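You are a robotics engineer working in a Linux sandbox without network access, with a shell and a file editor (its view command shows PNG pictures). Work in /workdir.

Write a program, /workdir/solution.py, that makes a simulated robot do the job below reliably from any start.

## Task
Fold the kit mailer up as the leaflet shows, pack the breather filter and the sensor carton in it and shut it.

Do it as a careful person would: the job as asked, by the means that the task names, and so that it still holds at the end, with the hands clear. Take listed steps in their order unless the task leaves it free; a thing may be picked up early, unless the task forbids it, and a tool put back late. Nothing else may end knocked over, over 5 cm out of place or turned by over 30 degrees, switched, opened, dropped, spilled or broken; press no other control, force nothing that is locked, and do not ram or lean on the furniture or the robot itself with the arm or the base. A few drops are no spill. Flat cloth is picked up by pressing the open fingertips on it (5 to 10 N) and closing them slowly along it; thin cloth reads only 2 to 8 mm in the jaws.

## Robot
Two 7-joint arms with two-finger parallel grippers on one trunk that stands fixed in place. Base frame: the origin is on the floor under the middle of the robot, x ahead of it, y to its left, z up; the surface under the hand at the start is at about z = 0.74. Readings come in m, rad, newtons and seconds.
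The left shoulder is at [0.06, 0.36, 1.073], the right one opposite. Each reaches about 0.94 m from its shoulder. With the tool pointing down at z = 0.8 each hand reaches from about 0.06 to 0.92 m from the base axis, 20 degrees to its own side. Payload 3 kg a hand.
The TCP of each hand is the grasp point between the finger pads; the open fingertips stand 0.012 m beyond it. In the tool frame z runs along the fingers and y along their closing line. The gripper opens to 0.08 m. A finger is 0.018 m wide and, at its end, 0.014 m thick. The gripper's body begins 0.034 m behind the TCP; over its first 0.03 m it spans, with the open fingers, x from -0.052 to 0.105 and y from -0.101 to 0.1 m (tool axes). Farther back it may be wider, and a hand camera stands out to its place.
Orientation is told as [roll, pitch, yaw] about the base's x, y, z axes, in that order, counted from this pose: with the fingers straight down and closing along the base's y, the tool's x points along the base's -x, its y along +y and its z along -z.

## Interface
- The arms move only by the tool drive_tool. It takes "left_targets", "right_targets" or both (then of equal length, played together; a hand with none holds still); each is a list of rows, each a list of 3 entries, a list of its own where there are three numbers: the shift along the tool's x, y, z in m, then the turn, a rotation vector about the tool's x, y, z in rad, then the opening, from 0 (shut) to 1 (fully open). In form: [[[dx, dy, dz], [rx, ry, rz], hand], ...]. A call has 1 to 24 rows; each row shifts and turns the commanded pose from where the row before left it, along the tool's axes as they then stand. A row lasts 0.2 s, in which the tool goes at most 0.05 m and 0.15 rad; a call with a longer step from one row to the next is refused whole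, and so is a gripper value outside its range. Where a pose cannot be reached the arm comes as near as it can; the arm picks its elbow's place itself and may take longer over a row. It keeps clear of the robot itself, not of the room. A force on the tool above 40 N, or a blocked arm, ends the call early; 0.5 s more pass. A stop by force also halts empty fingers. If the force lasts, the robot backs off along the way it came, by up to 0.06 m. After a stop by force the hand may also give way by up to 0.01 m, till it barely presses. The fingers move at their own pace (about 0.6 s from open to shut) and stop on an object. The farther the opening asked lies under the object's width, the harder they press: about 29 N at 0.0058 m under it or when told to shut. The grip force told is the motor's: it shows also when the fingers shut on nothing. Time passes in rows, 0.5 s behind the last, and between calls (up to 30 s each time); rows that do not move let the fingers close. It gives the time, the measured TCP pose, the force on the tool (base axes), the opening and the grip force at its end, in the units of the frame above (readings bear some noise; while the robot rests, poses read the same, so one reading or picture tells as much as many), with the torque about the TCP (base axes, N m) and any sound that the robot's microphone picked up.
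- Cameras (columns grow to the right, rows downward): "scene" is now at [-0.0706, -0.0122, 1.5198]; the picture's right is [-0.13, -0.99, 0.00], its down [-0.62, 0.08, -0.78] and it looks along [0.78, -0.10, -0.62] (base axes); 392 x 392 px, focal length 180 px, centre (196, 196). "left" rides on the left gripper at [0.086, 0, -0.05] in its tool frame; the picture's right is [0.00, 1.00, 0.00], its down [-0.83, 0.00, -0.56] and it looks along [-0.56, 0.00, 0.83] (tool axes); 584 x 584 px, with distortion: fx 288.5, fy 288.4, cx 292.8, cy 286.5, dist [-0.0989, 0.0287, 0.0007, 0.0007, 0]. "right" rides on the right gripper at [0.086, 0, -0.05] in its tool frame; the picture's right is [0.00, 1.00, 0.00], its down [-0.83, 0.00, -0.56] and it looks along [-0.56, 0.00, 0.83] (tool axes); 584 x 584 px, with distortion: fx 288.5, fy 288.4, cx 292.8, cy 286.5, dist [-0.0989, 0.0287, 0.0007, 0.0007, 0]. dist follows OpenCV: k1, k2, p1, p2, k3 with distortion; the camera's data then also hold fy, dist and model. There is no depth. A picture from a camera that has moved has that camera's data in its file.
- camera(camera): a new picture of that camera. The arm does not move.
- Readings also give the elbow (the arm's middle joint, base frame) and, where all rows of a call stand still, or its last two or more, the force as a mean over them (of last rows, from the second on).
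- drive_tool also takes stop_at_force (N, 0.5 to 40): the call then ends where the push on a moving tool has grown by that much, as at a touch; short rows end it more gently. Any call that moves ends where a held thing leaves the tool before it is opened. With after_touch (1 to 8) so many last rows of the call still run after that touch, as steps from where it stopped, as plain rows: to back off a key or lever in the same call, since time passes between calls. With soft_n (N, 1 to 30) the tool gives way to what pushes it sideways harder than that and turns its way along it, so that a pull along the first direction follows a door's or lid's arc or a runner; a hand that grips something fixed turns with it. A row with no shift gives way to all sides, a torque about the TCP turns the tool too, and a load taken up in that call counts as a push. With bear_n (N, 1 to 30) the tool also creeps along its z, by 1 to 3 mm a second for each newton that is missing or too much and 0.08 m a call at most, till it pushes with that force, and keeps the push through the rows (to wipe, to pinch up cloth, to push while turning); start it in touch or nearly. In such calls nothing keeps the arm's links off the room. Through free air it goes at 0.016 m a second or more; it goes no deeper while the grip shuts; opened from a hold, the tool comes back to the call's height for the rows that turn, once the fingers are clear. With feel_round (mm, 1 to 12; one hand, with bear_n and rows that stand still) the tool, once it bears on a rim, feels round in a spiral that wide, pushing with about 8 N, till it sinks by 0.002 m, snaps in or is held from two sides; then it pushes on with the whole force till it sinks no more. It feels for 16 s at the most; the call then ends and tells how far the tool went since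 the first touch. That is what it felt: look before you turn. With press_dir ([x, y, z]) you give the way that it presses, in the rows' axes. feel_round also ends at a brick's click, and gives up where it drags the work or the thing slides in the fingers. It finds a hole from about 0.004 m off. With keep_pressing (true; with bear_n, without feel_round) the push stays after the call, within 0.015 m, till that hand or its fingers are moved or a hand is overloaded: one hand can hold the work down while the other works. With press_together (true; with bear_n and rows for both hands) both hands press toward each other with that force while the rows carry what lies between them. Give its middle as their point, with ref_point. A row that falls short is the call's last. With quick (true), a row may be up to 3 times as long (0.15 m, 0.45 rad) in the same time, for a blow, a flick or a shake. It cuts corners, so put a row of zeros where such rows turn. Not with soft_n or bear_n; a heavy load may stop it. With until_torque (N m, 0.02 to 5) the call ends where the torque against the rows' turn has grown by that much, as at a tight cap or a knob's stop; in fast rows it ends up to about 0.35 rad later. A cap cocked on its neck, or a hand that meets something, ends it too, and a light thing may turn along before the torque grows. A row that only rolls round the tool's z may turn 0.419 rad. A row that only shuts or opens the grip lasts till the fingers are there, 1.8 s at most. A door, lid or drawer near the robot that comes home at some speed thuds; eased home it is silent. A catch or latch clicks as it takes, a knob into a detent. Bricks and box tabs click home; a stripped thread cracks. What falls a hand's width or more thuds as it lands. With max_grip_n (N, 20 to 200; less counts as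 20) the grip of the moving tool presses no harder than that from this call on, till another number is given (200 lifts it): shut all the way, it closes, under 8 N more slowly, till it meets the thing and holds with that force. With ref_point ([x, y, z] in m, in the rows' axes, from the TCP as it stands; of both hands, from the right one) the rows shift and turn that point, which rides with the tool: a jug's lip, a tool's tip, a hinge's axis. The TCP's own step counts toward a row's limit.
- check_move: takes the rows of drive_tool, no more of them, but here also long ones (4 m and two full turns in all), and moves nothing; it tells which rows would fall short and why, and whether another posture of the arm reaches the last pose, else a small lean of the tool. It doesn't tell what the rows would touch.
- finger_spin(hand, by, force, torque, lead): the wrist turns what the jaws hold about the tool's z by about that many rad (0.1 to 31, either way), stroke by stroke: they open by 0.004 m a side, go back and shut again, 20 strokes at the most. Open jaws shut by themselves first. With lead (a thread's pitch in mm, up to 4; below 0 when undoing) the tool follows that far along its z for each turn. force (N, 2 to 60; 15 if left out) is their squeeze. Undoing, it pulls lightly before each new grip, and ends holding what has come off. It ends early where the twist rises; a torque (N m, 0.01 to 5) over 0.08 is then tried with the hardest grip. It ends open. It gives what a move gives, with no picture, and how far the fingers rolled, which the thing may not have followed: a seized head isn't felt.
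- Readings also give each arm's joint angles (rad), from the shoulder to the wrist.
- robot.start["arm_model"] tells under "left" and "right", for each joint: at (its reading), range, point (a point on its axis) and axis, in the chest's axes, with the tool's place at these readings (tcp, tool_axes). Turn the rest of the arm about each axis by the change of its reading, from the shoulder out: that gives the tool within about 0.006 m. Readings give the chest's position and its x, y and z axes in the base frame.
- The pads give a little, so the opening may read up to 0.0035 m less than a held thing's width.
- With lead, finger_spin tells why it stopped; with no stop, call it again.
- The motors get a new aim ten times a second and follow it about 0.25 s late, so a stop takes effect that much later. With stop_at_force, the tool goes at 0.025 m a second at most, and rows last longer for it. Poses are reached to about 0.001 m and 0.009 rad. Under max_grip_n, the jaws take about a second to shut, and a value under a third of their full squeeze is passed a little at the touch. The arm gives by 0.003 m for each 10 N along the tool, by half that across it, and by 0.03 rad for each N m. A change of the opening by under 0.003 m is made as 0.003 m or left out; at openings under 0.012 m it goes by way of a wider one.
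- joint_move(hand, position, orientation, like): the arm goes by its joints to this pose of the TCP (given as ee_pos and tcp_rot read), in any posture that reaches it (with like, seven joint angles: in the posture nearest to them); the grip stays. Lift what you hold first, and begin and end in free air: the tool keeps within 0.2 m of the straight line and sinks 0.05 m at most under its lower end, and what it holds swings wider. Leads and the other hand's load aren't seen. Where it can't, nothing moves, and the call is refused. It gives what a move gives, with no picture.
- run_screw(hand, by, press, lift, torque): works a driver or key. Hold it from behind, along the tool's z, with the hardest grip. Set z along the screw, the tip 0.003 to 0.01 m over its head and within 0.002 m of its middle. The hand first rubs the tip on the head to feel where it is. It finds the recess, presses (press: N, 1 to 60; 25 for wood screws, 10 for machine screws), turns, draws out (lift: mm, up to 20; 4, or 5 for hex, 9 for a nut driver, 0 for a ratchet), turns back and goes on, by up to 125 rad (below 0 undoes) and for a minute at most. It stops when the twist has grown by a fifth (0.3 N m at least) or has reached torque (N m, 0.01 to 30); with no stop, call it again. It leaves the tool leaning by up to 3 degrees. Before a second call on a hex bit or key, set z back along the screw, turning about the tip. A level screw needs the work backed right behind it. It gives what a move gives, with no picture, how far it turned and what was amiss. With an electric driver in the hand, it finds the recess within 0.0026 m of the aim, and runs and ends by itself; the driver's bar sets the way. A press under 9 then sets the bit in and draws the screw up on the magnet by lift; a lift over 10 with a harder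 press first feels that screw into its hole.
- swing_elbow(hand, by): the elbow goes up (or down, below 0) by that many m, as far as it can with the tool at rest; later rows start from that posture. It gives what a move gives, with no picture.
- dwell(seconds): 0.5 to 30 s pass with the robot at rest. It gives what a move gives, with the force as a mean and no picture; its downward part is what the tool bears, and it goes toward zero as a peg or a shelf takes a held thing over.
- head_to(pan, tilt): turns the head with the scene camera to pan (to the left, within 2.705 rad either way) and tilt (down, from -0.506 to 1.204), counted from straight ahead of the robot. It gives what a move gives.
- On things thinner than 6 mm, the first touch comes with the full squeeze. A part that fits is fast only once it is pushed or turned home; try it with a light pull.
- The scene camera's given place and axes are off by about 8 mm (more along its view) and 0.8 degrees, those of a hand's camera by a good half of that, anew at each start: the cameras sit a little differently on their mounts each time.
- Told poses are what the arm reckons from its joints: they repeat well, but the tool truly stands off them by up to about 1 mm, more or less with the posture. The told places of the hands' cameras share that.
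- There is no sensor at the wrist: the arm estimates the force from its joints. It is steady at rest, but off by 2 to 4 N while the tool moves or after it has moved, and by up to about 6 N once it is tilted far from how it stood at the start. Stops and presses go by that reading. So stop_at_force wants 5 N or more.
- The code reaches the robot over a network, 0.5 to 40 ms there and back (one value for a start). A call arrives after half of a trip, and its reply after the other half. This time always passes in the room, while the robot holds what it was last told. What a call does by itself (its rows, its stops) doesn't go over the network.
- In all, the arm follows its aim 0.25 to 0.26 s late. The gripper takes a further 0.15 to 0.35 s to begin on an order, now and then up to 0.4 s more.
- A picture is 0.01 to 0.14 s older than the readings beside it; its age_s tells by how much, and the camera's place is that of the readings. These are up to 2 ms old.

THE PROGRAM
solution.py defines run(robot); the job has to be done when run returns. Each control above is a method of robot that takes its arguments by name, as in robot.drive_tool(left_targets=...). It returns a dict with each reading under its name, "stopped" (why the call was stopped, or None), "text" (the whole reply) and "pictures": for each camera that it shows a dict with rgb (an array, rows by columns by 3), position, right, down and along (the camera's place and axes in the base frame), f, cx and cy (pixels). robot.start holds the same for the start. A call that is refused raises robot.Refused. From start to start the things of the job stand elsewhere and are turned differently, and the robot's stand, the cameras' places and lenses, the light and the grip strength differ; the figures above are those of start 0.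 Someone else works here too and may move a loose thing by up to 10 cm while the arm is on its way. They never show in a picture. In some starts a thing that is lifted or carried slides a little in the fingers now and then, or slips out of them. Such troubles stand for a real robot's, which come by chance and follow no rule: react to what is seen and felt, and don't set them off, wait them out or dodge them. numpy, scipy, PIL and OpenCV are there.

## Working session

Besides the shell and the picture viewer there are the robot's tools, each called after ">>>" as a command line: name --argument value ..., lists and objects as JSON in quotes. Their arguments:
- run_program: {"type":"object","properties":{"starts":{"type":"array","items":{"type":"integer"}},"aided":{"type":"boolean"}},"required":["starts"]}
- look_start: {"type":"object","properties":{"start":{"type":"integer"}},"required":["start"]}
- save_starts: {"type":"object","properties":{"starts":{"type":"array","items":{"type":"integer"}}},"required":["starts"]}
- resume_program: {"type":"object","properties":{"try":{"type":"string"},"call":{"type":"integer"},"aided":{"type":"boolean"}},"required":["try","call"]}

Start 0 reads:
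clock: 0.0
left_ee_pos: [0.4718, 0.2064, 1.0492]
left_tcp_rot: [0.0, 0.0, -0.002]
left_wrist_force: [0.0, 0.0, 0.0]
left_moment: [0.0, 0.0, 0.0]
left_gripper_width: 0.08
left_gripper_force: 0.1
left_joint angles: [0.209, -0.302, 0.141, 2.454, 0.049, 0.986, 0.316]
left_elbow: [0.042, 0.3522, 1.3989]
right_ee_pos: [0.6266, -0.1689, 0.9958]
right_tcp_rot: [0.0, 0.0, 0.0]
right_wrist_force: [0.0, 0.0, 0.0]
right_moment: [0.0, 0.0, 0.0]
right_gripper_width: 0.08
right_gripper_force: 0.0
right_joint angles: [0.244, 0.229, 0.086, 1.974, -0.024, 0.941, 0.342]
right_elbow: [0.2051, -0.3169, 1.362]
chest position: [-0.0, 0.0001, 1.0731]
chest axes: [[1.0, -0.0002, 0.0], [0.0002, 1.0, 0.0], [0.0, 0.0, 1.0]]
head pan, tilt: [-0.129, 0.674]
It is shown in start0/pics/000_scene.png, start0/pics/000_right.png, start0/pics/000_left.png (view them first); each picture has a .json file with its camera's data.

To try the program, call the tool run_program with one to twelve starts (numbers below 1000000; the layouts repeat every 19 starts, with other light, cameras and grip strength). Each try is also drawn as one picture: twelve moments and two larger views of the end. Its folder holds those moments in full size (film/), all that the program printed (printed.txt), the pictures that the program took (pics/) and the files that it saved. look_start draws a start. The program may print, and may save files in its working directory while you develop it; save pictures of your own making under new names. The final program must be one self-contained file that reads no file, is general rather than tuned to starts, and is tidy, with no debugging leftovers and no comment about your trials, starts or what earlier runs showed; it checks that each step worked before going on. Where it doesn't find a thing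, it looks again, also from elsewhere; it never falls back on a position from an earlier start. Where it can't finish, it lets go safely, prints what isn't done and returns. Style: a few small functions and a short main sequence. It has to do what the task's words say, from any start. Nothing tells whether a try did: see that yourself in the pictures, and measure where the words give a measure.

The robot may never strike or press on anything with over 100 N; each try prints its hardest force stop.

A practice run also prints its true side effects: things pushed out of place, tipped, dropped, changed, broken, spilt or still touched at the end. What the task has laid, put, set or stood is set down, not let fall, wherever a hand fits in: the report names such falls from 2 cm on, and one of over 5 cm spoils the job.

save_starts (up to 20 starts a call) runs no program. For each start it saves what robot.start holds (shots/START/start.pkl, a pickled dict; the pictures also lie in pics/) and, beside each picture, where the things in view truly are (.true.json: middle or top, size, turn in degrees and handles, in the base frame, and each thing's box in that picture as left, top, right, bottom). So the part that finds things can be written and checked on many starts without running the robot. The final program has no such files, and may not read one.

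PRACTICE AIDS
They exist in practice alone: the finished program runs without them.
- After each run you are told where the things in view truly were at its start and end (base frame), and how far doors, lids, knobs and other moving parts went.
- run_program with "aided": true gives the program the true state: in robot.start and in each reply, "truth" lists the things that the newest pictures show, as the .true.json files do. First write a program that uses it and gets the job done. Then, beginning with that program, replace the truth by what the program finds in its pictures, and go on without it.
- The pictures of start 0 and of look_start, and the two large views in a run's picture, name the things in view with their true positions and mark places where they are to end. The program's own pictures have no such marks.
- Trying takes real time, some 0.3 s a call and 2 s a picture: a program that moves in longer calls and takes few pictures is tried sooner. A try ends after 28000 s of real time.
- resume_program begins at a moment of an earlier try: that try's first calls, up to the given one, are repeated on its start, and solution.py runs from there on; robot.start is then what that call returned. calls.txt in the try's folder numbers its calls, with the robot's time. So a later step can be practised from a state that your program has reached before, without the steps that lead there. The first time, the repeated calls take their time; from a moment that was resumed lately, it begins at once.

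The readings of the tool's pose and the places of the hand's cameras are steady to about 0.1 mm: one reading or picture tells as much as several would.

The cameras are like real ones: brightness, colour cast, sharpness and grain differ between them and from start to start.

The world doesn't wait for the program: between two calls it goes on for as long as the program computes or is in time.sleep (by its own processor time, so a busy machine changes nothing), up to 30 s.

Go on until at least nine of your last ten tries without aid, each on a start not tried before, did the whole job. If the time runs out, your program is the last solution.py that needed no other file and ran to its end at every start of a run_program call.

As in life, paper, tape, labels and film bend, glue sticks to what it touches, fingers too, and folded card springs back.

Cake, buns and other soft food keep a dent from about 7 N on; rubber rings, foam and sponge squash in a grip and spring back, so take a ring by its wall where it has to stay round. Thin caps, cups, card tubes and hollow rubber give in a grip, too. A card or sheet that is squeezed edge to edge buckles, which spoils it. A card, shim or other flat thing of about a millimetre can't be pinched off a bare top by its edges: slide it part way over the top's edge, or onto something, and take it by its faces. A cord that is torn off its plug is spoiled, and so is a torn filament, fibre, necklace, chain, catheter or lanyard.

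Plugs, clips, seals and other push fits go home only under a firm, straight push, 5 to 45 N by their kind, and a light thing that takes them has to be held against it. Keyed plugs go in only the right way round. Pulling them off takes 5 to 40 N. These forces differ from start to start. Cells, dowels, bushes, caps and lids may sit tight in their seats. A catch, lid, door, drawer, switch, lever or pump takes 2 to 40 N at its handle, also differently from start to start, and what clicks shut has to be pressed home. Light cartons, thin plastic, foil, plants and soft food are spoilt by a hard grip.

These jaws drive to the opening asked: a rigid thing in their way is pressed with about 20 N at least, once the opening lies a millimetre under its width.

```bash
cd /workdir; ls -laR . | head -50; cat start0/pics/*.json | head -100; nproc; free -g; python3 -V
```

```text
.:
total 16
drwxr-xr-x  4 agent agent 4096 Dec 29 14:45 .
drwxr-xr-x 22 root  root  4096 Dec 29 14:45 ..
drwxr-xr-x  2 agent agent 4096 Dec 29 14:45 pics
drwxr-xr-x  3 agent agent 4096 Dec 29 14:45 start0

./pics:
total 8
drwxr-xr-x 2 agent agent 4096 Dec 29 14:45 .
drwxr-xr-x 4 agent agent 4096 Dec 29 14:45 ..

./start0:
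total 12
drwxr-xr-x 3 agent agent 4096 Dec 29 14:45 .
drwxr-xr-x 4 agent agent 4096 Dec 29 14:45 ..
drwxr-xr-x 2 agent agent 4096 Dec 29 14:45 pics

./start0/pics:
total 1172
drwxr-xr-x 2 agent agent   4096 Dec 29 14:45 .
drwxr-xr-x 3 agent agent   4096 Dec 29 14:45 ..
-rw-r--r-- 1 agent agent    272 Jan  1  1970 000_left.json
-rw-r--r-- 1 agent agent 541176 Jan  1  1970 000_left.png
-rw-r--r-- 1 agent agent    273 Jan  1  1970 000_right.json
-rw-r--r-- 1 agent agent 379535 Jan  1  1970 000_right.png
-rw-r--r-- 1 agent agent    200 Jan  1  1970 000_scene.json
-rw-r--r-- 1 agent agent 251927 Jan  1  1970 000_scene.png
{"position": [0.3859, 0.2064, 1.0995], "right": [0.0001, 1.0, 0.001], "down": [0.8263, -0.0006, 0.5632], "along": [0.5632, 0.0008, -0.8263], "f": 288.5, "cx": 292.8, "cy": 286.5, "fy": 288.4, "dist": [-0.0989, 0.0287, 0.0007, 0.0007, 0], "model": "radial", "age_s": 0.062}{"position": [0.5415, -0.1686, 1.0454], "right": [-0.001, 1.0, 0.0004], "down": [0.8265, 0.0006, 0.5629], "along": [0.5629, 0.0009, -0.8265], "f": 288.5, "cx": 292.8, "cy": 286.5, "fy": 288.4, "dist": [-0.0989, 0.0287, 0.0007, 0.0007, 0], "model": "radial", "age_s": 0.063}{"position": [-0.0706, -0.0122, 1.5198], "right": [-0.1295, -0.9916, 0.0], "down": [-0.6185, 0.0808, -0.7816], "along": [0.775, -0.1012, -0.6238], "f": 180.0, "cx": 196.0, "cy": 196.0, "age_s": 0.085}2
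               total        used        free      shared  buff/cache   available
Mem:               3           0           3           0           0           3
Swap:              0           0           0
Python 3.13.15
```

View /workdir/start0/pics/000_scene.png

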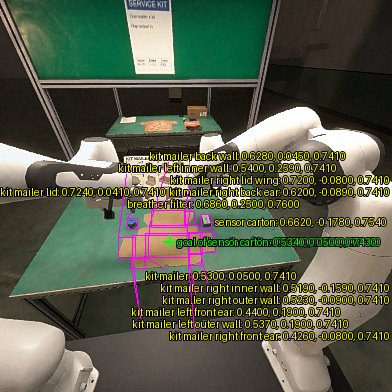

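View /workdir/start0/pics/000_right.png

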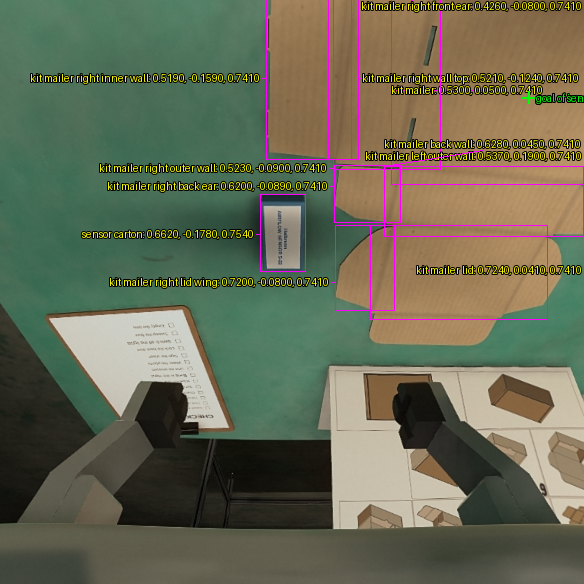

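View /workdir/start0/pics/000_left.png

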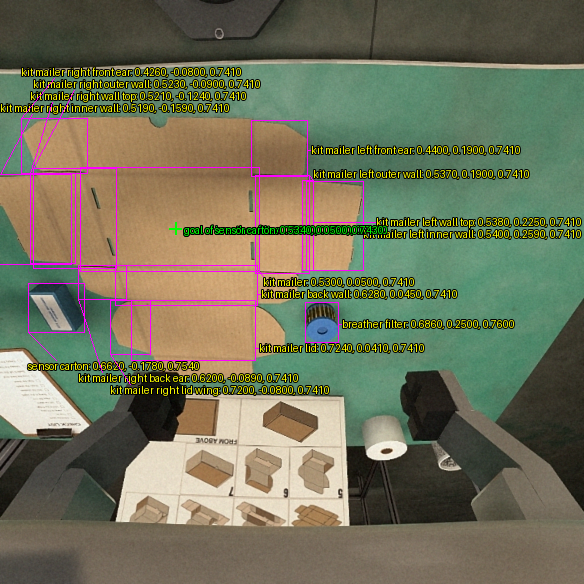

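>>> save_starts --starts '[0,1,2,3,4,5,6,7,8,9,10,11,12,13,14,15,16,17,18]'

```text
shots/0: start.pkl, pics/000_scene.true.json, pics/000_right.true.json, pics/000_left.true.json
shots/1: start.pkl, pics/000_scene.true.json, pics/000_right.true.json, pics/000_left.true.json
shots/2: start.pkl, pics/000_scene.true.json, pics/000_right.true.json, pics/000_left.true.json
shots/3: start.pkl, pics/000_scene.true.json, pics/000_right.true.json, pics/000_left.true.json
shots/4: start.pkl, pics/000_scene.true.json, pics/000_right.true.json, pics/000_left.true.json
shots/5: start.pkl, pics/000_scene.true.json, pics/000_right.true.json, pics/000_left.true.json
shots/6: start.pkl, pics/000_scene.true.json, pics/000_right.true.json, pics/000_left.true.json
shots/7: start.pkl, pics/000_scene.true.json, pics/000_right.true.json, pics/000_left.true.json
shots/8: start.pkl, pics/000_scene.true.json, pics/000_right.true.json, pics/000_left.true.json
shots/9: start.pkl, pics/000_scene.true.json, pics/000_right.true.json, pics/000_left.true.json
shots/10: start.pkl, pics/000_scene.true.json, pics/000_right.true.json, pics/000_left.true.json
shots/11: start.pkl, pics/000_scene.true.json, pics/000_right.true.json, pics/000_left.true.json
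shots/12: start.pkl, pics/000_scene.true.json, pics/000_right.true.json, pics/000_left.true.json
shots/13: start.pkl, pics/000_scene.true.json, pics/000_right.true.json, pics/000_left.true.json
shots/14: start.pkl, pics/000_scene.true.json, pics/000_right.true.json, pics/000_left.true.json
shots/15: start.pkl, pics/000_scene.true.json, pics/000_right.true.json, pics/000_left.true.json
shots/16: start.pkl, pics/000_scene.true.json, pics/000_right.true.json, pics/000_left.true.json
shots/17: start.pkl, pics/000_scene.true.json, pics/000_right.true.json, pics/000_left.true.json
shots/18: start.pkl, pics/000_scene.true.json, pics/000_right.true.json, pics/000_left.true.json
```

```bash
cd /workdir; ls shots/0 shots/0/pics; python3 -c "
import json,pickle
for c in ['scene','left','right']:
    d=json.load(open(f'shots/0/pics/000_{c}.true.json'))
    print(c, type(d))
    for t in (d if isinstance(d,list) else d.items()): print(t)
s=pickle.load(open('shots/0/start.pkl','rb'))
for k,v in s.items():
    if k!='pictures': print(k,':',v)
print({k:(v if k!='rgb' else v.shape) for k,v in s['pictures']['left'].items()})
"
```

```text
shots/0:
pics
start.pkl

shots/0/pics:
000_left.json
000_left.png
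000_left.true.json
000_right.json
000_right.png
000_right.true.json
000_scene.json
000_scene.png
000_scene.true.json
scene <class 'dict'>
('time_s', 0.0)
('things', [{'name': 'kit mailer', 'centre': [0.53, 0.05, 0.741], 'size': [0.216, 0.133, 0.003], 'yaw': -93.0, 'tilt': 0, 'foot_top_z': [0.74, 0.743], 'box': [145, 233, 189, 257]}, {'name': 'breather filter', 'centre': [0.686, 0.25, 0.76], 'size': [0.048, 0.048, 0.04], 'yaw': 163.0, 'tilt': 0, 'foot_top_z': [0.74, 0.78], 'box': [127, 218, 137, 229]}, {'name': 'kit mailer inside', 'top': [0.534, 0.05, 0.743], 'size': [0.172, 0.106], 'yaw': -93.0}, {'name': 'sensor carton', 'centre': [0.662, -0.178, 0.754], 'size': [0.08, 0.045, 0.028], 'yaw': 0.0, 'tilt': 0, 'foot_top_z': [0.74, 0.768], 'box': [201, 214, 211, 228]}, {'name': 'kit mailer right back ear', 'centre': [0.62, -0.089, 0.741], 'handles': [[0.615, -0.114, 0.741]], 'moves': 'turns', 'axis': [-1.0, 0.05, 0.0], 'pivot': [0.623, -0.059, 0.741], 'now': 0.0, 'shut_open': [90.0, 0.0], 'box': [187, 225, 198, 233]}, {'name': 'kit mailer right inner wall', 'centre': [0.519, -0.159, 0.741], 'handles': [[0.518, -0.182, 0.741]], 'moves': 'turns', 'axis': [-1.0, 0.05, 0.0], 'pivot': [0.521, -0.128, 0.741], 'now': 0.0, 'shut_open': [90.0, 0.0], 'box': [200, 232, 215, 252]}, {'name': 'kit mailer right wall top', 'centre': [0.521, -0.124, 0.741], 'moves': 'turns', 'axis': [-1.0, 0.05, 0.0], 'pivot': [0.521, -0.121, 0.741], 'now': 0.0, 'shut_open': [90.0, 0.0]}, {'name': 'kit mailer right lid wing', 'centre': [0.72, -0.08, 0.741], 'handles': [[0.733, -0.103, 0.741]], 'moves': 'turns', 'axis': [-1.0, 0.05, 0.0], 'pivot': [0.718, -0.056, 0.741], 'now': 0.0, 'shut_open': [90.0, 0.0], 'box': [184, 211, 194, 225]}, {'name': 'kit mailer right outer wall', 'centre': [0.523, -0.09, 0.741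], 'moves': 'turns', 'axis': [-1.0, 0.05, 0.0], 'pivot': [0.524, -0.058, 0.741], 'now': 0.0, 'shut_open': [90.0, 0.0], 'box': [188, 232, 202, 254]}, {'name': 'kit mailer left front ear', 'centre': [0.44, 0.19, 0.741], 'handles': [[0.445, 0.214, 0.741]], 'moves': 'turns', 'axis': [1.0, -0.05, 0.0], 'pivot': [0.436, 0.16, 0.741], 'now': -0.0, 'shut_open': [90.0, 0.0], 'box': [131, 257, 145, 268]}, {'name': 'kit mailer left outer wall', 'centre': [0.537, 0.19, 0.741], 'moves': 'turns', 'axis': [1.0, -0.05, 0.0], 'pivot': [0.535, 0.158, 0.741], 'now': 0.0, 'shut_open': [90.0, 0.0], 'box': [132, 235, 148, 258]}, {'name': 'kit mailer left wall top', 'centre': [0.538, 0.225, 0.741], 'moves': 'turns', 'axis': [1.0, -0.05, 0.0], 'pivot': [0.538, 0.221, 0.741], 'now': 0.0, 'shut_open': [90.0, 0.0]}, {'name': 'kit mailer left inner wall', 'centre': [0.54, 0.259, 0.741], 'handles': [[0.541, 0.282, 0.741]], 'moves': 'turns', 'axis': [1.0, -0.05, 0.0], 'pivot': [0.538, 0.228, 0.741], 'now': 0.0, 'shut_open': [90.0, 0.0], 'box': [118, 237, 135, 258]}, {'name': 'kit mailer back wall', 'centre': [0.628, 0.045, 0.741], 'moves': 'turns', 'axis': [-0.05, -1.0, 0.0], 'pivot': [0.596, 0.047, 0.741], 'now': -0.0, 'shut_open': [90.0, 0.0], 'box': [149, 225, 187, 235]}, {'name': 'kit mailer right front ear', 'centre': [0.426, -0.08, 0.741], 'handles': [[0.429, -0.104, 0.741]], 'moves': 'turns', 'axis': [-1.0, 0.05, 0.0], 'pivot': [0.426, -0.05, 0.741], 'now': -0.0, 'shut_open': [90.0, 0.0], 'box': [188, 253, 201, 265]}, {'name': 'kit mailer lid', 'centre': [0.724, 0.041, 0.741], 'moves': 'turns', 'axis': [-0.05, -1.0, 0.0], 'pivot': [0.659, 0.044, 0.741], 'now': -0.0, 'shut_open': [90.0, 0.0], 'box': [151, 210, 185, 227]}])
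left <class 'dict'>
('time_s', 0.0)
('things', [{'name': 'kit mailer', 'centre': [0.53, 0.05, 0.741], 'size': [0.216, 0.133, 0.003], 'yaw': -93.0, 'tilt': 0, 'foot_top_z': [0.74, 0.743], 'box': [80, 167, 259, 271]}, {'name': 'breather filter', 'centre': [0.686, 0.25, 0.76], 'size': [0.048, 0.048, 0.04], 'yaw': 163.0, 'tilt': 0, 'foot_top_z': [0.74, 0.78], 'box': [305, 302, 338, 342]}, {'name': 'kit mailer inside', 'top': [0.534, 0.05, 0.743], 'size': [0.172, 0.106], 'yaw': -93.0}, {'name': 'sensor carton', 'centre': [0.662, -0.178, 0.754], 'size': [0.08, 0.045, 0.028], 'yaw': 0.0, 'tilt': 0, 'foot_top_z': [0.74, 0.768], 'box': [28, 283, 84, 332]}, {'name': 'kit mailer right back ear', 'centre': [0.62, -0.089, 0.741], 'handles': [[0.615, -0.114, 0.741]], 'moves': 'turns', 'axis': [-1.0, 0.05, 0.0], 'pivot': [0.623, -0.059, 0.741], 'now': 0.0, 'shut_open': [90.0, 0.0], 'box': [78, 265, 126, 299]}, {'name': 'kit mailer right inner wall', 'centre': [0.519, -0.159, 0.741], 'handles': [[0.518, -0.182, 0.741]], 'moves': 'turns', 'axis': [-1.0, 0.05, 0.0], 'pivot': [0.521, -0.128, 0.741], 'now': 0.0, 'shut_open': [90.0, 0.0], 'box': [-7, 174, 71, 264]}, {'name': 'kit mailer right wall top', 'centre': [0.521, -0.124, 0.741], 'moves': 'turns', 'axis': [-1.0, 0.05, 0.0], 'pivot': [0.521, -0.121, 0.741], 'now': 0.0, 'shut_open': [90.0, 0.0], 'box': [30, 173, 75, 263]}, {'name': 'kit mailer right lid wing', 'centre': [0.72, -0.08, 0.741], 'handles': [[0.733, -0.103, 0.741]], 'moves': 'turns', 'axis': [-1.0, 0.05, 0.0], 'pivot': [0.718, -0.056, 0.741], 'now': 0.0, 'shut_open': [90.0, 0.0], 'box': [110, 300, 150, 354]}, {'name': 'kit mailer right outer wall', 'centre': [0.523, -0.09, 0.741], 'moves': 'turns', 'axis': [-1.0, 0.05, 0.0], 'pivot': [0.524, -0.058, 0.741], 'now': 0.0, 'shut_open':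 [90.0, 0.0], 'box': [33, 168, 116, 268]}, {'name': 'kit mailer left front ear', 'centre': [0.44, 0.19, 0.741], 'handles': [[0.445, 0.214, 0.741]], 'moves': 'turns', 'axis': [1.0, -0.05, 0.0], 'pivot': [0.436, 0.16, 0.741], 'now': -0.0, 'shut_open': [90.0, 0.0], 'box': [251, 120, 307, 176]}, {'name': 'kit mailer left outer wall', 'centre': [0.537, 0.19, 0.741], 'moves': 'turns', 'axis': [1.0, -0.05, 0.0], 'pivot': [0.535, 0.158, 0.741], 'now': 0.0, 'shut_open': [90.0, 0.0], 'box': [255, 175, 309, 273]}, {'name': 'kit mailer left wall top', 'centre': [0.538, 0.225, 0.741], 'moves': 'turns', 'axis': [1.0, -0.05, 0.0], 'pivot': [0.538, 0.221, 0.741], 'now': 0.0, 'shut_open': [90.0, 0.0], 'box': [302, 180, 313, 270]}, {'name': 'kit mailer left inner wall', 'centre': [0.54, 0.259, 0.741], 'handles': [[0.541, 0.282, 0.741]], 'moves': 'turns', 'axis': [1.0, -0.05, 0.0], 'pivot': [0.538, 0.228, 0.741], 'now': 0.0, 'shut_open': [90.0, 0.0], 'box': [306, 181, 363, 270]}, {'name': 'kit mailer back wall', 'centre': [0.628, 0.045, 0.741], 'moves': 'turns', 'axis': [-0.05, -1.0, 0.0], 'pivot': [0.596, 0.047, 0.741], 'now': -0.0, 'shut_open': [90.0, 0.0], 'box': [115, 265, 257, 305]}, {'name': 'kit mailer right front ear', 'centre': [0.426, -0.08, 0.741], 'handles': [[0.429, -0.104, 0.741]], 'moves': 'turns', 'axis': [-1.0, 0.05, 0.0], 'pivot': [0.426, -0.05, 0.741], 'now': -0.0, 'shut_open': [90.0, 0.0], 'box': [21, 118, 87, 173]}, {'name': 'kit mailer lid', 'centre': [0.724, 0.041, 0.741], 'moves': 'turns', 'axis': [-0.05, -1.0, 0.0], 'pivot': [0.659, 0.044, 0.741], 'now': -0.0, 'shut_open': [90.0, 0.0], 'box': [131, 300, 255, 360]}])
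right <class 'dict'>
('time_s', 0.0)
('things', [{'name': 'kit mailer', 'centre': [0.53, 0.05, 0.741], 'size': [0.216, 0.133, 0.003], 'yaw': -93.0, 'tilt': 0, 'foot_top_z': [0.74, 0.743], 'box': [391, -9, 597, 184]}, {'name': 'breather filter', 'centre': [0.686, 0.25, 0.76], 'size': [0.048, 0.048, 0.04], 'yaw': 163.0, 'tilt': 0, 'foot_top_z': [0.74, 0.78]}, {'name': 'kit mailer inside', 'top': [0.534, 0.05, 0.743], 'size': [0.172, 0.106], 'yaw': -93.0}, {'name': 'sensor carton', 'centre': [0.662, -0.178, 0.754], 'size': [0.08, 0.045, 0.028], 'yaw': 0.0, 'tilt': 0, 'foot_top_z': [0.74, 0.768], 'box': [260, 194, 305, 271]}, {'name': 'kit mailer right back ear', 'centre': [0.62, -0.089, 0.741], 'handles': [[0.615, -0.114, 0.741]], 'moves': 'turns', 'axis': [-1.0, 0.05, 0.0], 'pivot': [0.623, -0.059, 0.741], 'now': 0.0, 'shut_open': [90.0, 0.0], 'box': [334, 165, 400, 222]}, {'name': 'kit mailer right inner wall', 'centre': [0.519, -0.159, 0.741], 'handles': [[0.518, -0.182, 0.741]], 'moves': 'turns', 'axis': [-1.0, 0.05, 0.0], 'pivot': [0.521, -0.128, 0.741], 'now': 0.0, 'shut_open': [90.0, 0.0], 'box': [266, -6, 351, 159]}, {'name': 'kit mailer right wall top', 'centre': [0.521, -0.124, 0.741], 'moves': 'turns', 'axis': [-1.0, 0.05, 0.0], 'pivot': [0.521, -0.121, 0.741], 'now': 0.0, 'shut_open': [90.0, 0.0], 'box': [328, -6, 358, 159]}, {'name': 'kit mailer right lid wing', 'centre': [0.72, -0.08, 0.741], 'handles': [[0.733, -0.103, 0.741]], 'moves': 'turns', 'axis': [-1.0, 0.05, 0.0], 'pivot': [0.718, -0.056, 0.741], 'now': 0.0, 'shut_open': [90.0, 0.0], 'box': [335, 225, 394, 310]}, {'name': 'kit mailer right outer wall', 'centre': [0.523, -0.09, 0.741], 'moves': 'turns', 'axis': [-1.0, 0.05, 0.0], 'pivot': [0.524, -0.058, 0.741], 'now': 0.0, 'shut_open': [90.0, 0.0], 'box':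 [333, -13, 440, 169]}, {'name': 'kit mailer left front ear', 'centre': [0.44, 0.19, 0.741], 'handles': [[0.445, 0.214, 0.741]], 'moves': 'turns', 'axis': [1.0, -0.05, 0.0], 'pivot': [0.436, 0.16, 0.741], 'now': -0.0, 'shut_open': [90.0, 0.0]}, {'name': 'kit mailer left outer wall', 'centre': [0.537, 0.19, 0.741], 'moves': 'turns', 'axis': [1.0, -0.05, 0.0], 'pivot': [0.535, 0.158, 0.741], 'now': 0.0, 'shut_open': [90.0, 0.0], 'box': [585, 172, 593, 185]}, {'name': 'kit mailer left wall top', 'centre': [0.538, 0.225, 0.741], 'moves': 'turns', 'axis': [1.0, -0.05, 0.0], 'pivot': [0.538, 0.221, 0.741], 'now': 0.0, 'shut_open': [90.0, 0.0]}, {'name': 'kit mailer left inner wall', 'centre': [0.54, 0.259, 0.741], 'handles': [[0.541, 0.282, 0.741]], 'moves': 'turns', 'axis': [1.0, -0.05, 0.0], 'pivot': [0.538, 0.228, 0.741], 'now': 0.0, 'shut_open': [90.0, 0.0]}, {'name': 'kit mailer back wall', 'centre': [0.628, 0.045, 0.741], 'moves': 'turns', 'axis': [-0.05, -1.0, 0.0], 'pivot': [0.596, 0.047, 0.741], 'now': -0.0, 'shut_open': [90.0, 0.0], 'box': [384, 166, 583, 236]}, {'name': 'kit mailer right front ear', 'centre': [0.426, -0.08, 0.741], 'handles': [[0.429, -0.104, 0.741]], 'moves': 'turns', 'axis': [-1.0, 0.05, 0.0], 'pivot': [0.426, -0.05, 0.741], 'now': -0.0, 'shut_open': [90.0, 0.0], 'box': [384, -12, 440, -7]}, {'name': 'kit mailer lid', 'centre': [0.724, 0.041, 0.741], 'moves': 'turns', 'axis': [-0.05, -1.0, 0.0], 'pivot': [0.659, 0.044, 0.741], 'now': -0.0, 'shut_open': [90.0, 0.0], 'box': [370, 225, 547, 319]}])
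stopped : None
text : clock: 0.0
left_ee_pos: [0.4718, 0.2064, 1.0492]
left_tcp_rot: [0.0, 0.0, -0.002]
left_wrist_force: [0.0, 0.0, 0.0]
left_moment: [0.0, 0.0, 0.0]
left_gripper_width: 0.08
left_gripper_force: 0.1
left_joint angles: [0.209, -0.302, 0.141, 2.454, 0.049, 0.986, 0.316]
left_elbow: [0.042, 0.3522, 1.3989]
right_ee_pos: [0.6266, -0.1689, 0.9958]
right_tcp_rot: [0.0, 0.0, 0.0]
right_wrist_force: [0.0, 0.0, 0.0]
right_moment: [0.0, 0.0, 0.0]
right_gripper_width: 0.08
right_gripper_force: 0.0
right_joint angles: [0.244, 0.229, 0.086, 1.974, -0.024, 0.941, 0.342]
right_elbow: [0.2051, -0.3169, 1.362]
chest position: [-0.0, 0.0001, 1.0731]
chest axes: [[1.0, -0.0002, 0.0], [0.0002, 1.0, 0.0], [0.0, 0.0, 1.0]]
head pan, tilt: [-0.129, 0.674]
clock : 0.0
left_ee_pos : [0.4718, 0.2064, 1.0492]
left_tcp_rot : [0.0, 0.0, -0.002]
left_wrist_force : [0.0, 0.0, 0.0]
left_moment : [0.0, 0.0, 0.0]
left_gripper_width : 0.08
left_gripper_force : 0.1
left_joint angles : [0.209, -0.302, 0.141, 2.454, 0.049, 0.986, 0.316]
left_elbow : [0.042, 0.3522, 1.3989]
right_ee_pos : [0.6266, -0.1689, 0.9958]
right_tcp_rot : [0.0, 0.0, 0.0]
right_wrist_force : [0.0, 0.0, 0.0]
right_moment : [0.0, 0.0, 0.0]
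right_gripper_width : 0.08
right_gripper_force : 0.0
right_joint angles : [0.244, 0.229, 0.086, 1.974, -0.024, 0.941, 0.342]
right_elbow : [0.2051, -0.3169, 1.362]
chest position : [-0.0, 0.0001, 1.0731]
chest axes : [[1.0, -0.0002, 0.0], [0.0002, 1.0, 0.0], [0.0, 0.0, 1.0]]
head pan, tilt : [-0.129, 0.674]
arm_model : {'left': {'at': [0.21014, -0.30194, 0.14137, 2.45411, 0.04939, 0.98698, 0.31643], 'range': [[-2.86234, 2.86234], [-1.72788, 1.72788], [-2.86234, 2.86234], [0.10472, 3.03687], [-2.86234, 2.86234], [-0.57596, 3.12414], [-3.64774, 2.07694]], 'point': [[0.06, 0.36, 0.0], [0.06, 0.36, 0.0], [-0.0319, 0.3796, 0.3017], [0.042, 0.352, 0.326], [0.3882, 0.2338, 0.1831], [0.3882, 0.2338, 0.1831], [0.4718, 0.2064, 0.0761]], 'axis': [[0.0, 0.0, -1.0], [0.2086, 0.978, 0.0], [0.2908, -0.062, -0.9548], [0.3381, 0.9402, 0.0419], [-0.7927, 0.2605, 0.5511], [0.3127, 0.9499, 0.0008], [-0.0004, -0.0007, 1.0]], 'slides': [False, False, False, False, False, False, False], 'tcp': [0.4719, 0.2064, -0.0239], 'tool_axes': [[-1.0, 0.0016, -0.0004], [0.0016, 1.0, 0.0007], [0.0004, 0.0007, -1.0]]}, 'right': {'at': [0.24504, 0.22777, 0.08482, 1.97414, -0.02356, 0.94056, 0.34174], 'range': [[-2.86234, 2.86234], [-1.72788, 1.72788], [-2.86234, 2.86234], [0.10472, 3.03687], [-2.86234, 2.86234], [-0.57596, 3.12414], [-3.64774, 2.07694]], 'point': [[0.06, -0.36, 0.0], [0.06, -0.36, 0.0], [0.1292, -0.3427, 0.3078], [0.2052, -0.3165, 0.2893], [0.544, -0.1981, 0.1296], [0.544, -0.1981, 0.1296], [0.6269, -0.1686, 0.0226]], 'axis': [[0.0, 0.0, 1.0], [-0.2426, 0.9701, 0.0], [0.2191, 0.0548, 0.9742], [-0.3217, 0.9466, 0.0191], [0.7613, 0.2706, -0.5893], [-0.3349, 0.9423, 0.0001], [0.0001, 0.0001, -1.0]], 'slides': [False, False, False, False, False, False, False], 'tcp': [0.6269, -0.1686, -0.0774],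 'tool_axes': [[-1.0, 0.0002, -0.0001], [0.0002, 1.0, 0.0001], [0.0001, 0.0001, -1.0]]}}
{'position': array([0.3859, 0.2064, 1.0995]), 'right': array([1.e-04, 1.e+00, 1.e-03]), 'down': array([ 8.263e-01, -6.000e-04,  5.632e-01]), 'along': array([ 5.632e-01,  8.000e-04, -8.263e-01]), 'f': 288.5, 'cx': 292.8, 'cy': 286.5, 'fy': 288.4, 'dist': array([-0.0989,  0.0287,  0.0007,  0.0007,  0.    ]), 'model': 'radial', 'age_s': 0.062, 'rgb': (584, 584, 3)}
```

```bash
cd /workdir; python3 -c "
import json,pickle,numpy as np
from PIL import Image
for i in range(19):
    T={}
    for c in ['scene','left','right']:
        for t in json.load(open(f'shots/{i}/pics/000_{c}.true.json'))['things']: T[t['name']]=t
    s=pickle.load(open(f'shots/{i}/start.pkl','rb'))
    print(i,[ (n,T[n]['centre'],T[n]['size'],T[n]['yaw']) for n in ['kit mailer','breather filter','sensor carton'] if n in T], len(T))
    print('    ',s['left_ee_pos'],s['right_ee_pos'],s['chest position'],s['head pan, tilt'], [n for n in T if not n.startswith('kit mailer')])
ims=[Image.open(f'shots/{i}/pics/000_scene.png') for i in range(19)]
W=Image.new('RGB',(392*5,392*4))
for i,m in enumerate(ims): W.paste(m,(i%5*392,i//5*392))
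W.save('/tmp/scenes.png')
for c in ['left','right']:
    ims=[Image.open(f'shots/{i}/pics/000_{c}.png').resize((392,392)) for i in range(19)]
    W=Image.new('RGB',(392*5,392*4))
    for i,m in enumerate(ims): W.paste(m,(i%5*392,i//5*392))
    W.save(f'/tmp/{c}s.png')
"
```

```text
0 [('kit mailer', [0.53, 0.05, 0.741], [0.216, 0.133, 0.003], -93.0), ('breather filter', [0.686, 0.25, 0.76], [0.048, 0.048, 0.04], 163.0), ('sensor carton', [0.662, -0.178, 0.754], [0.08, 0.045, 0.028], 0.0)] 16
     [0.4718, 0.2064, 1.0492] [0.6266, -0.1689, 0.9958] [-0.0, 0.0001, 1.0731] [-0.129, 0.674] ['breather filter', 'sensor carton']
1 [('kit mailer', [0.424, 0.019, 0.741], [0.216, 0.133, 0.003], -78.0), ('breather filter', [0.539, 0.289, 0.76], [0.048, 0.048, 0.04], 150.0), ('sensor carton', [0.723, -0.167, 0.754], [0.08, 0.045, 0.028], -176.0)] 16
     [0.4851, 0.1934, 0.9795] [0.5822, -0.2638, 1.0722] [0.0, 0.0001, 1.073] [0.056, 1.068] ['breather filter', 'sensor carton']
2 [('kit mailer', [0.422, -0.05, 0.741], [0.216, 0.133, 0.003], -69.0), ('breather filter', [0.649, 0.281, 0.76], [0.048, 0.048, 0.04], 39.0), ('sensor carton', [0.664, -0.278, 0.754], [0.08, 0.045, 0.028], 23.0)] 16
     [0.6306, 0.1881, 1.0203] [0.6209, -0.3056, 1.0157] [0.0001, -0.0001, 1.0728] [0.07, 0.878] ['breather filter', 'sensor carton']
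3 [('kit mailer', [0.417, -0.046, 0.741], [0.216, 0.133, 0.003], -97.0), ('breather filter', [0.649, 0.157, 0.76], [0.048, 0.048, 0.04], 23.0), ('sensor carton', [0.486, -0.415, 0.754], [0.08, 0.045, 0.028], 47.0)] 16
     [0.6426, 0.1198, 1.0747] [0.4845, -0.285, 1.0278] [0.0001, -0.0001, 1.0731] [-0.262, 0.777] ['breather filter', 'sensor carton']
4 [('kit mailer', [0.513, -0.064, 0.741], [0.216, 0.133, 0.003], -58.0), ('breather filter', [0.636, 0.248, 0.76], [0.048, 0.048, 0.04], -158.0), ('sensor carton', [0.784, -0.176, 0.754], [0.08, 0.045, 0.028], 113.0)] 16
     [0.6059, 0.2652, 0.9943] [0.581, -0.2127, 1.0263] [-0.0, -0.0002, 1.0729] [-0.077, 0.712] ['breather filter', 'sensor carton']
5 [('kit mailer', [0.453, -0.042, 0.741], [0.216, 0.133, 0.003], -95.0), ('breather filter', [0.624, 0.299, 0.76], [0.048, 0.048, 0.04], 147.0), ('sensor carton', [0.549, -0.281, 0.754], [0.08, 0.045, 0.028], -116.0)] 16
     [0.5539, 0.2004, 0.9964] [0.5701, -0.2108, 1.0596] [0.0001, -0.0002, 1.0731] [-0.066, 0.939] ['breather filter', 'sensor carton']
6 [('kit mailer', [0.438, 0.148, 0.741], [0.216, 0.133, 0.003], -116.0), ('breather filter', [0.688, 0.268, 0.76], [0.048, 0.048, 0.04], 164.0), ('sensor carton', [0.671, -0.141, 0.754], [0.08, 0.045, 0.028], 105.0)] 16
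     [0.3012, 0.7034, 1.0039] [0.4822, -0.0549, 1.0424] [-0.0, -0.0001, 1.073] [0.002, 0.848] ['breather filter', 'sensor carton']
7 [('kit mailer', [0.393, 0.014, 0.741], [0.216, 0.133, 0.003], -118.0), ('breather filter', [0.605, 0.224, 0.76], [0.048, 0.048, 0.04], -116.0), ('sensor carton', [0.591, -0.316, 0.754], [0.08, 0.045, 0.028], -40.0)] 16
     [0.5387, 0.2327, 1.013] [0.6177, -0.2204, 0.9939] [-0.0001, -0.0001, 1.073] [0.066, 0.923] ['breather filter', 'sensor carton', 'leaflet']
8 [('kit mailer', [0.444, -0.102, 0.741], [0.216, 0.133, 0.003], -123.0), ('breather filter', [0.569, 0.263, 0.76], [0.048, 0.048, 0.04], -19.0), ('sensor carton', [0.569, -0.448, 0.754], [0.08, 0.045, 0.028], -150.0)] 16
     [0.5371, 0.1075, 0.9911] [0.5144, -0.3326, 0.9875] [0.0001, -0.0001, 1.0731] [-0.138, 0.922] ['breather filter', 'sensor carton']
9 [('kit mailer', [0.428, 0.02, 0.741], [0.216, 0.133, 0.003], -87.0), ('breather filter', [0.614, 0.255, 0.76], [0.048, 0.048, 0.04], -113.0), ('sensor carton', [0.775, -0.148, 0.754], [0.08, 0.045, 0.028], 47.0)] 16
     [0.6182, 0.2973, 1.0811] [0.6097, -0.2574, 1.0016] [0.0, 0.0, 1.0731] [0.145, 0.855] ['breather filter', 'sensor carton']
10 [('kit mailer', [0.532, 0.044, 0.741], [0.216, 0.133, 0.003], 91.0), ('breather filter', [0.748, 0.299, 0.76], [0.048, 0.048, 0.04], -73.0), ('sensor carton', [0.458, -0.287, 0.754], [0.08, 0.045, 0.028], 132.0)] 16
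     [0.5465, 0.2866, 1.0105] [0.5437, -0.172, 1.0493] [-0.0002, 0.0, 1.0731] [0.028, 0.864] ['breather filter', 'sensor carton']
11 [('kit mailer', [0.53, 0.099, 0.741], [0.216, 0.133, 0.003], -112.0), ('breather filter', [0.633, 0.46, 0.76], [0.048, 0.048, 0.04], -52.0), ('sensor carton', [0.605, -0.182, 0.754], [0.08, 0.045, 0.028], -158.0)] 16
     [0.3045, 0.7014, 0.9831] [0.6015, -0.1089, 0.9815] [-0.0001, 0.0, 1.0729] [0.244, 0.986] ['breather filter', 'sensor carton']
12 [('kit mailer', [0.465, -0.019, 0.741], [0.216, 0.133, 0.003], -118.0), ('breather filter', [0.603, 0.263, 0.76], [0.048, 0.048, 0.04], -115.0), ('sensor carton', [0.508, -0.367, 0.754], [0.08, 0.045, 0.028], 5.0)] 16
     [0.635, 0.2149, 1.0386] [0.499, -0.2779, 1.0494] [0.0001, 0.0001, 1.0729] [-0.173, 0.942] ['breather filter', 'sensor carton']
13 [('kit mailer', [0.535, 0.051, 0.741], [0.216, 0.133, 0.003], -60.0), ('breather filter', [0.862, 0.405, 0.76], [0.048, 0.048, 0.04], -38.0), ('sensor carton', [0.811, -0.165, 0.754], [0.08, 0.045, 0.028], -27.0)] 4
     [0.3307, 0.6808, 0.979] [0.3989, -0.6076, 0.9728] [-0.0001, 0.0001, 1.0731] [0.173, 0.97] ['breather filter', 'sensor carton']
14 [('kit mailer', [0.463, -0.07, 0.741], [0.216, 0.133, 0.003], -85.0), ('breather filter', [0.706, 0.189, 0.76], [0.048, 0.048, 0.04], -114.0), ('sensor carton', [0.609, -0.325, 0.754], [0.08, 0.045, 0.028], -123.0)] 16
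     [0.6324, 0.247, 1.0741] [0.5138, -0.3226, 0.993] [0.0, 0.0, 1.073] [-0.089, 0.829] ['breather filter', 'sensor carton']
15 [('kit mailer', [0.517, -0.018, 0.741], [0.216, 0.133, 0.003], -78.0), ('breather filter', [0.718, 0.256, 0.76], [0.048, 0.048, 0.04], -127.0), ('sensor carton', [0.71, -0.196, 0.754], [0.08, 0.045, 0.028], 59.0)] 16
     [0.5956, 0.3114, 1.0607] [0.6362, -0.2888, 0.997] [0.0002, 0.0, 1.0732] [-0.04, 0.853] ['breather filter', 'sensor carton']
16 [('kit mailer', [0.556, 0.07, 0.741], [0.216, 0.133, 0.003], -81.0), ('breather filter', [0.684, 0.32, 0.76], [0.048, 0.048, 0.04], 79.0), ('sensor carton', [0.723, -0.152, 0.754], [0.08, 0.045, 0.028], -150.0)] 16
     [0.545, 0.3252, 1.0241] [0.6123, -0.148, 1.0386] [0.0, -0.0001, 1.073] [0.105, 0.902] ['breather filter', 'sensor carton']
17 [('kit mailer', [0.47, -0.099, 0.741], [0.216, 0.133, 0.003], 35.0), ('breather filter', [0.738, 0.15, 0.76], [0.048, 0.048, 0.04], -76.0), ('sensor carton', [0.493, -0.381, 0.754], [0.08, 0.045, 0.028], 135.0)] 16
     [0.6391, 0.1977, 1.0258] [0.5231, -0.393, 1.0445] [-0.0001, -0.0001, 1.073] [-0.082, 0.908] ['breather filter', 'sensor carton', 'label roll']
18 [('kit mailer', [0.498, 0.097, 0.741], [0.216, 0.133, 0.003], -54.0), ('breather filter', [0.825, 0.341, 0.76], [0.048, 0.048, 0.04], 87.0), ('sensor carton', [0.704, -0.174, 0.754], [0.08, 0.045, 0.028], 171.0)] 13
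     [0.3207, 0.6892, 1.0058] [0.6491, -0.1859, 0.9898] [0.0, 0.0001, 1.073] [0.143, 0.937] ['breather filter', 'sensor carton', 'clipboard']
```

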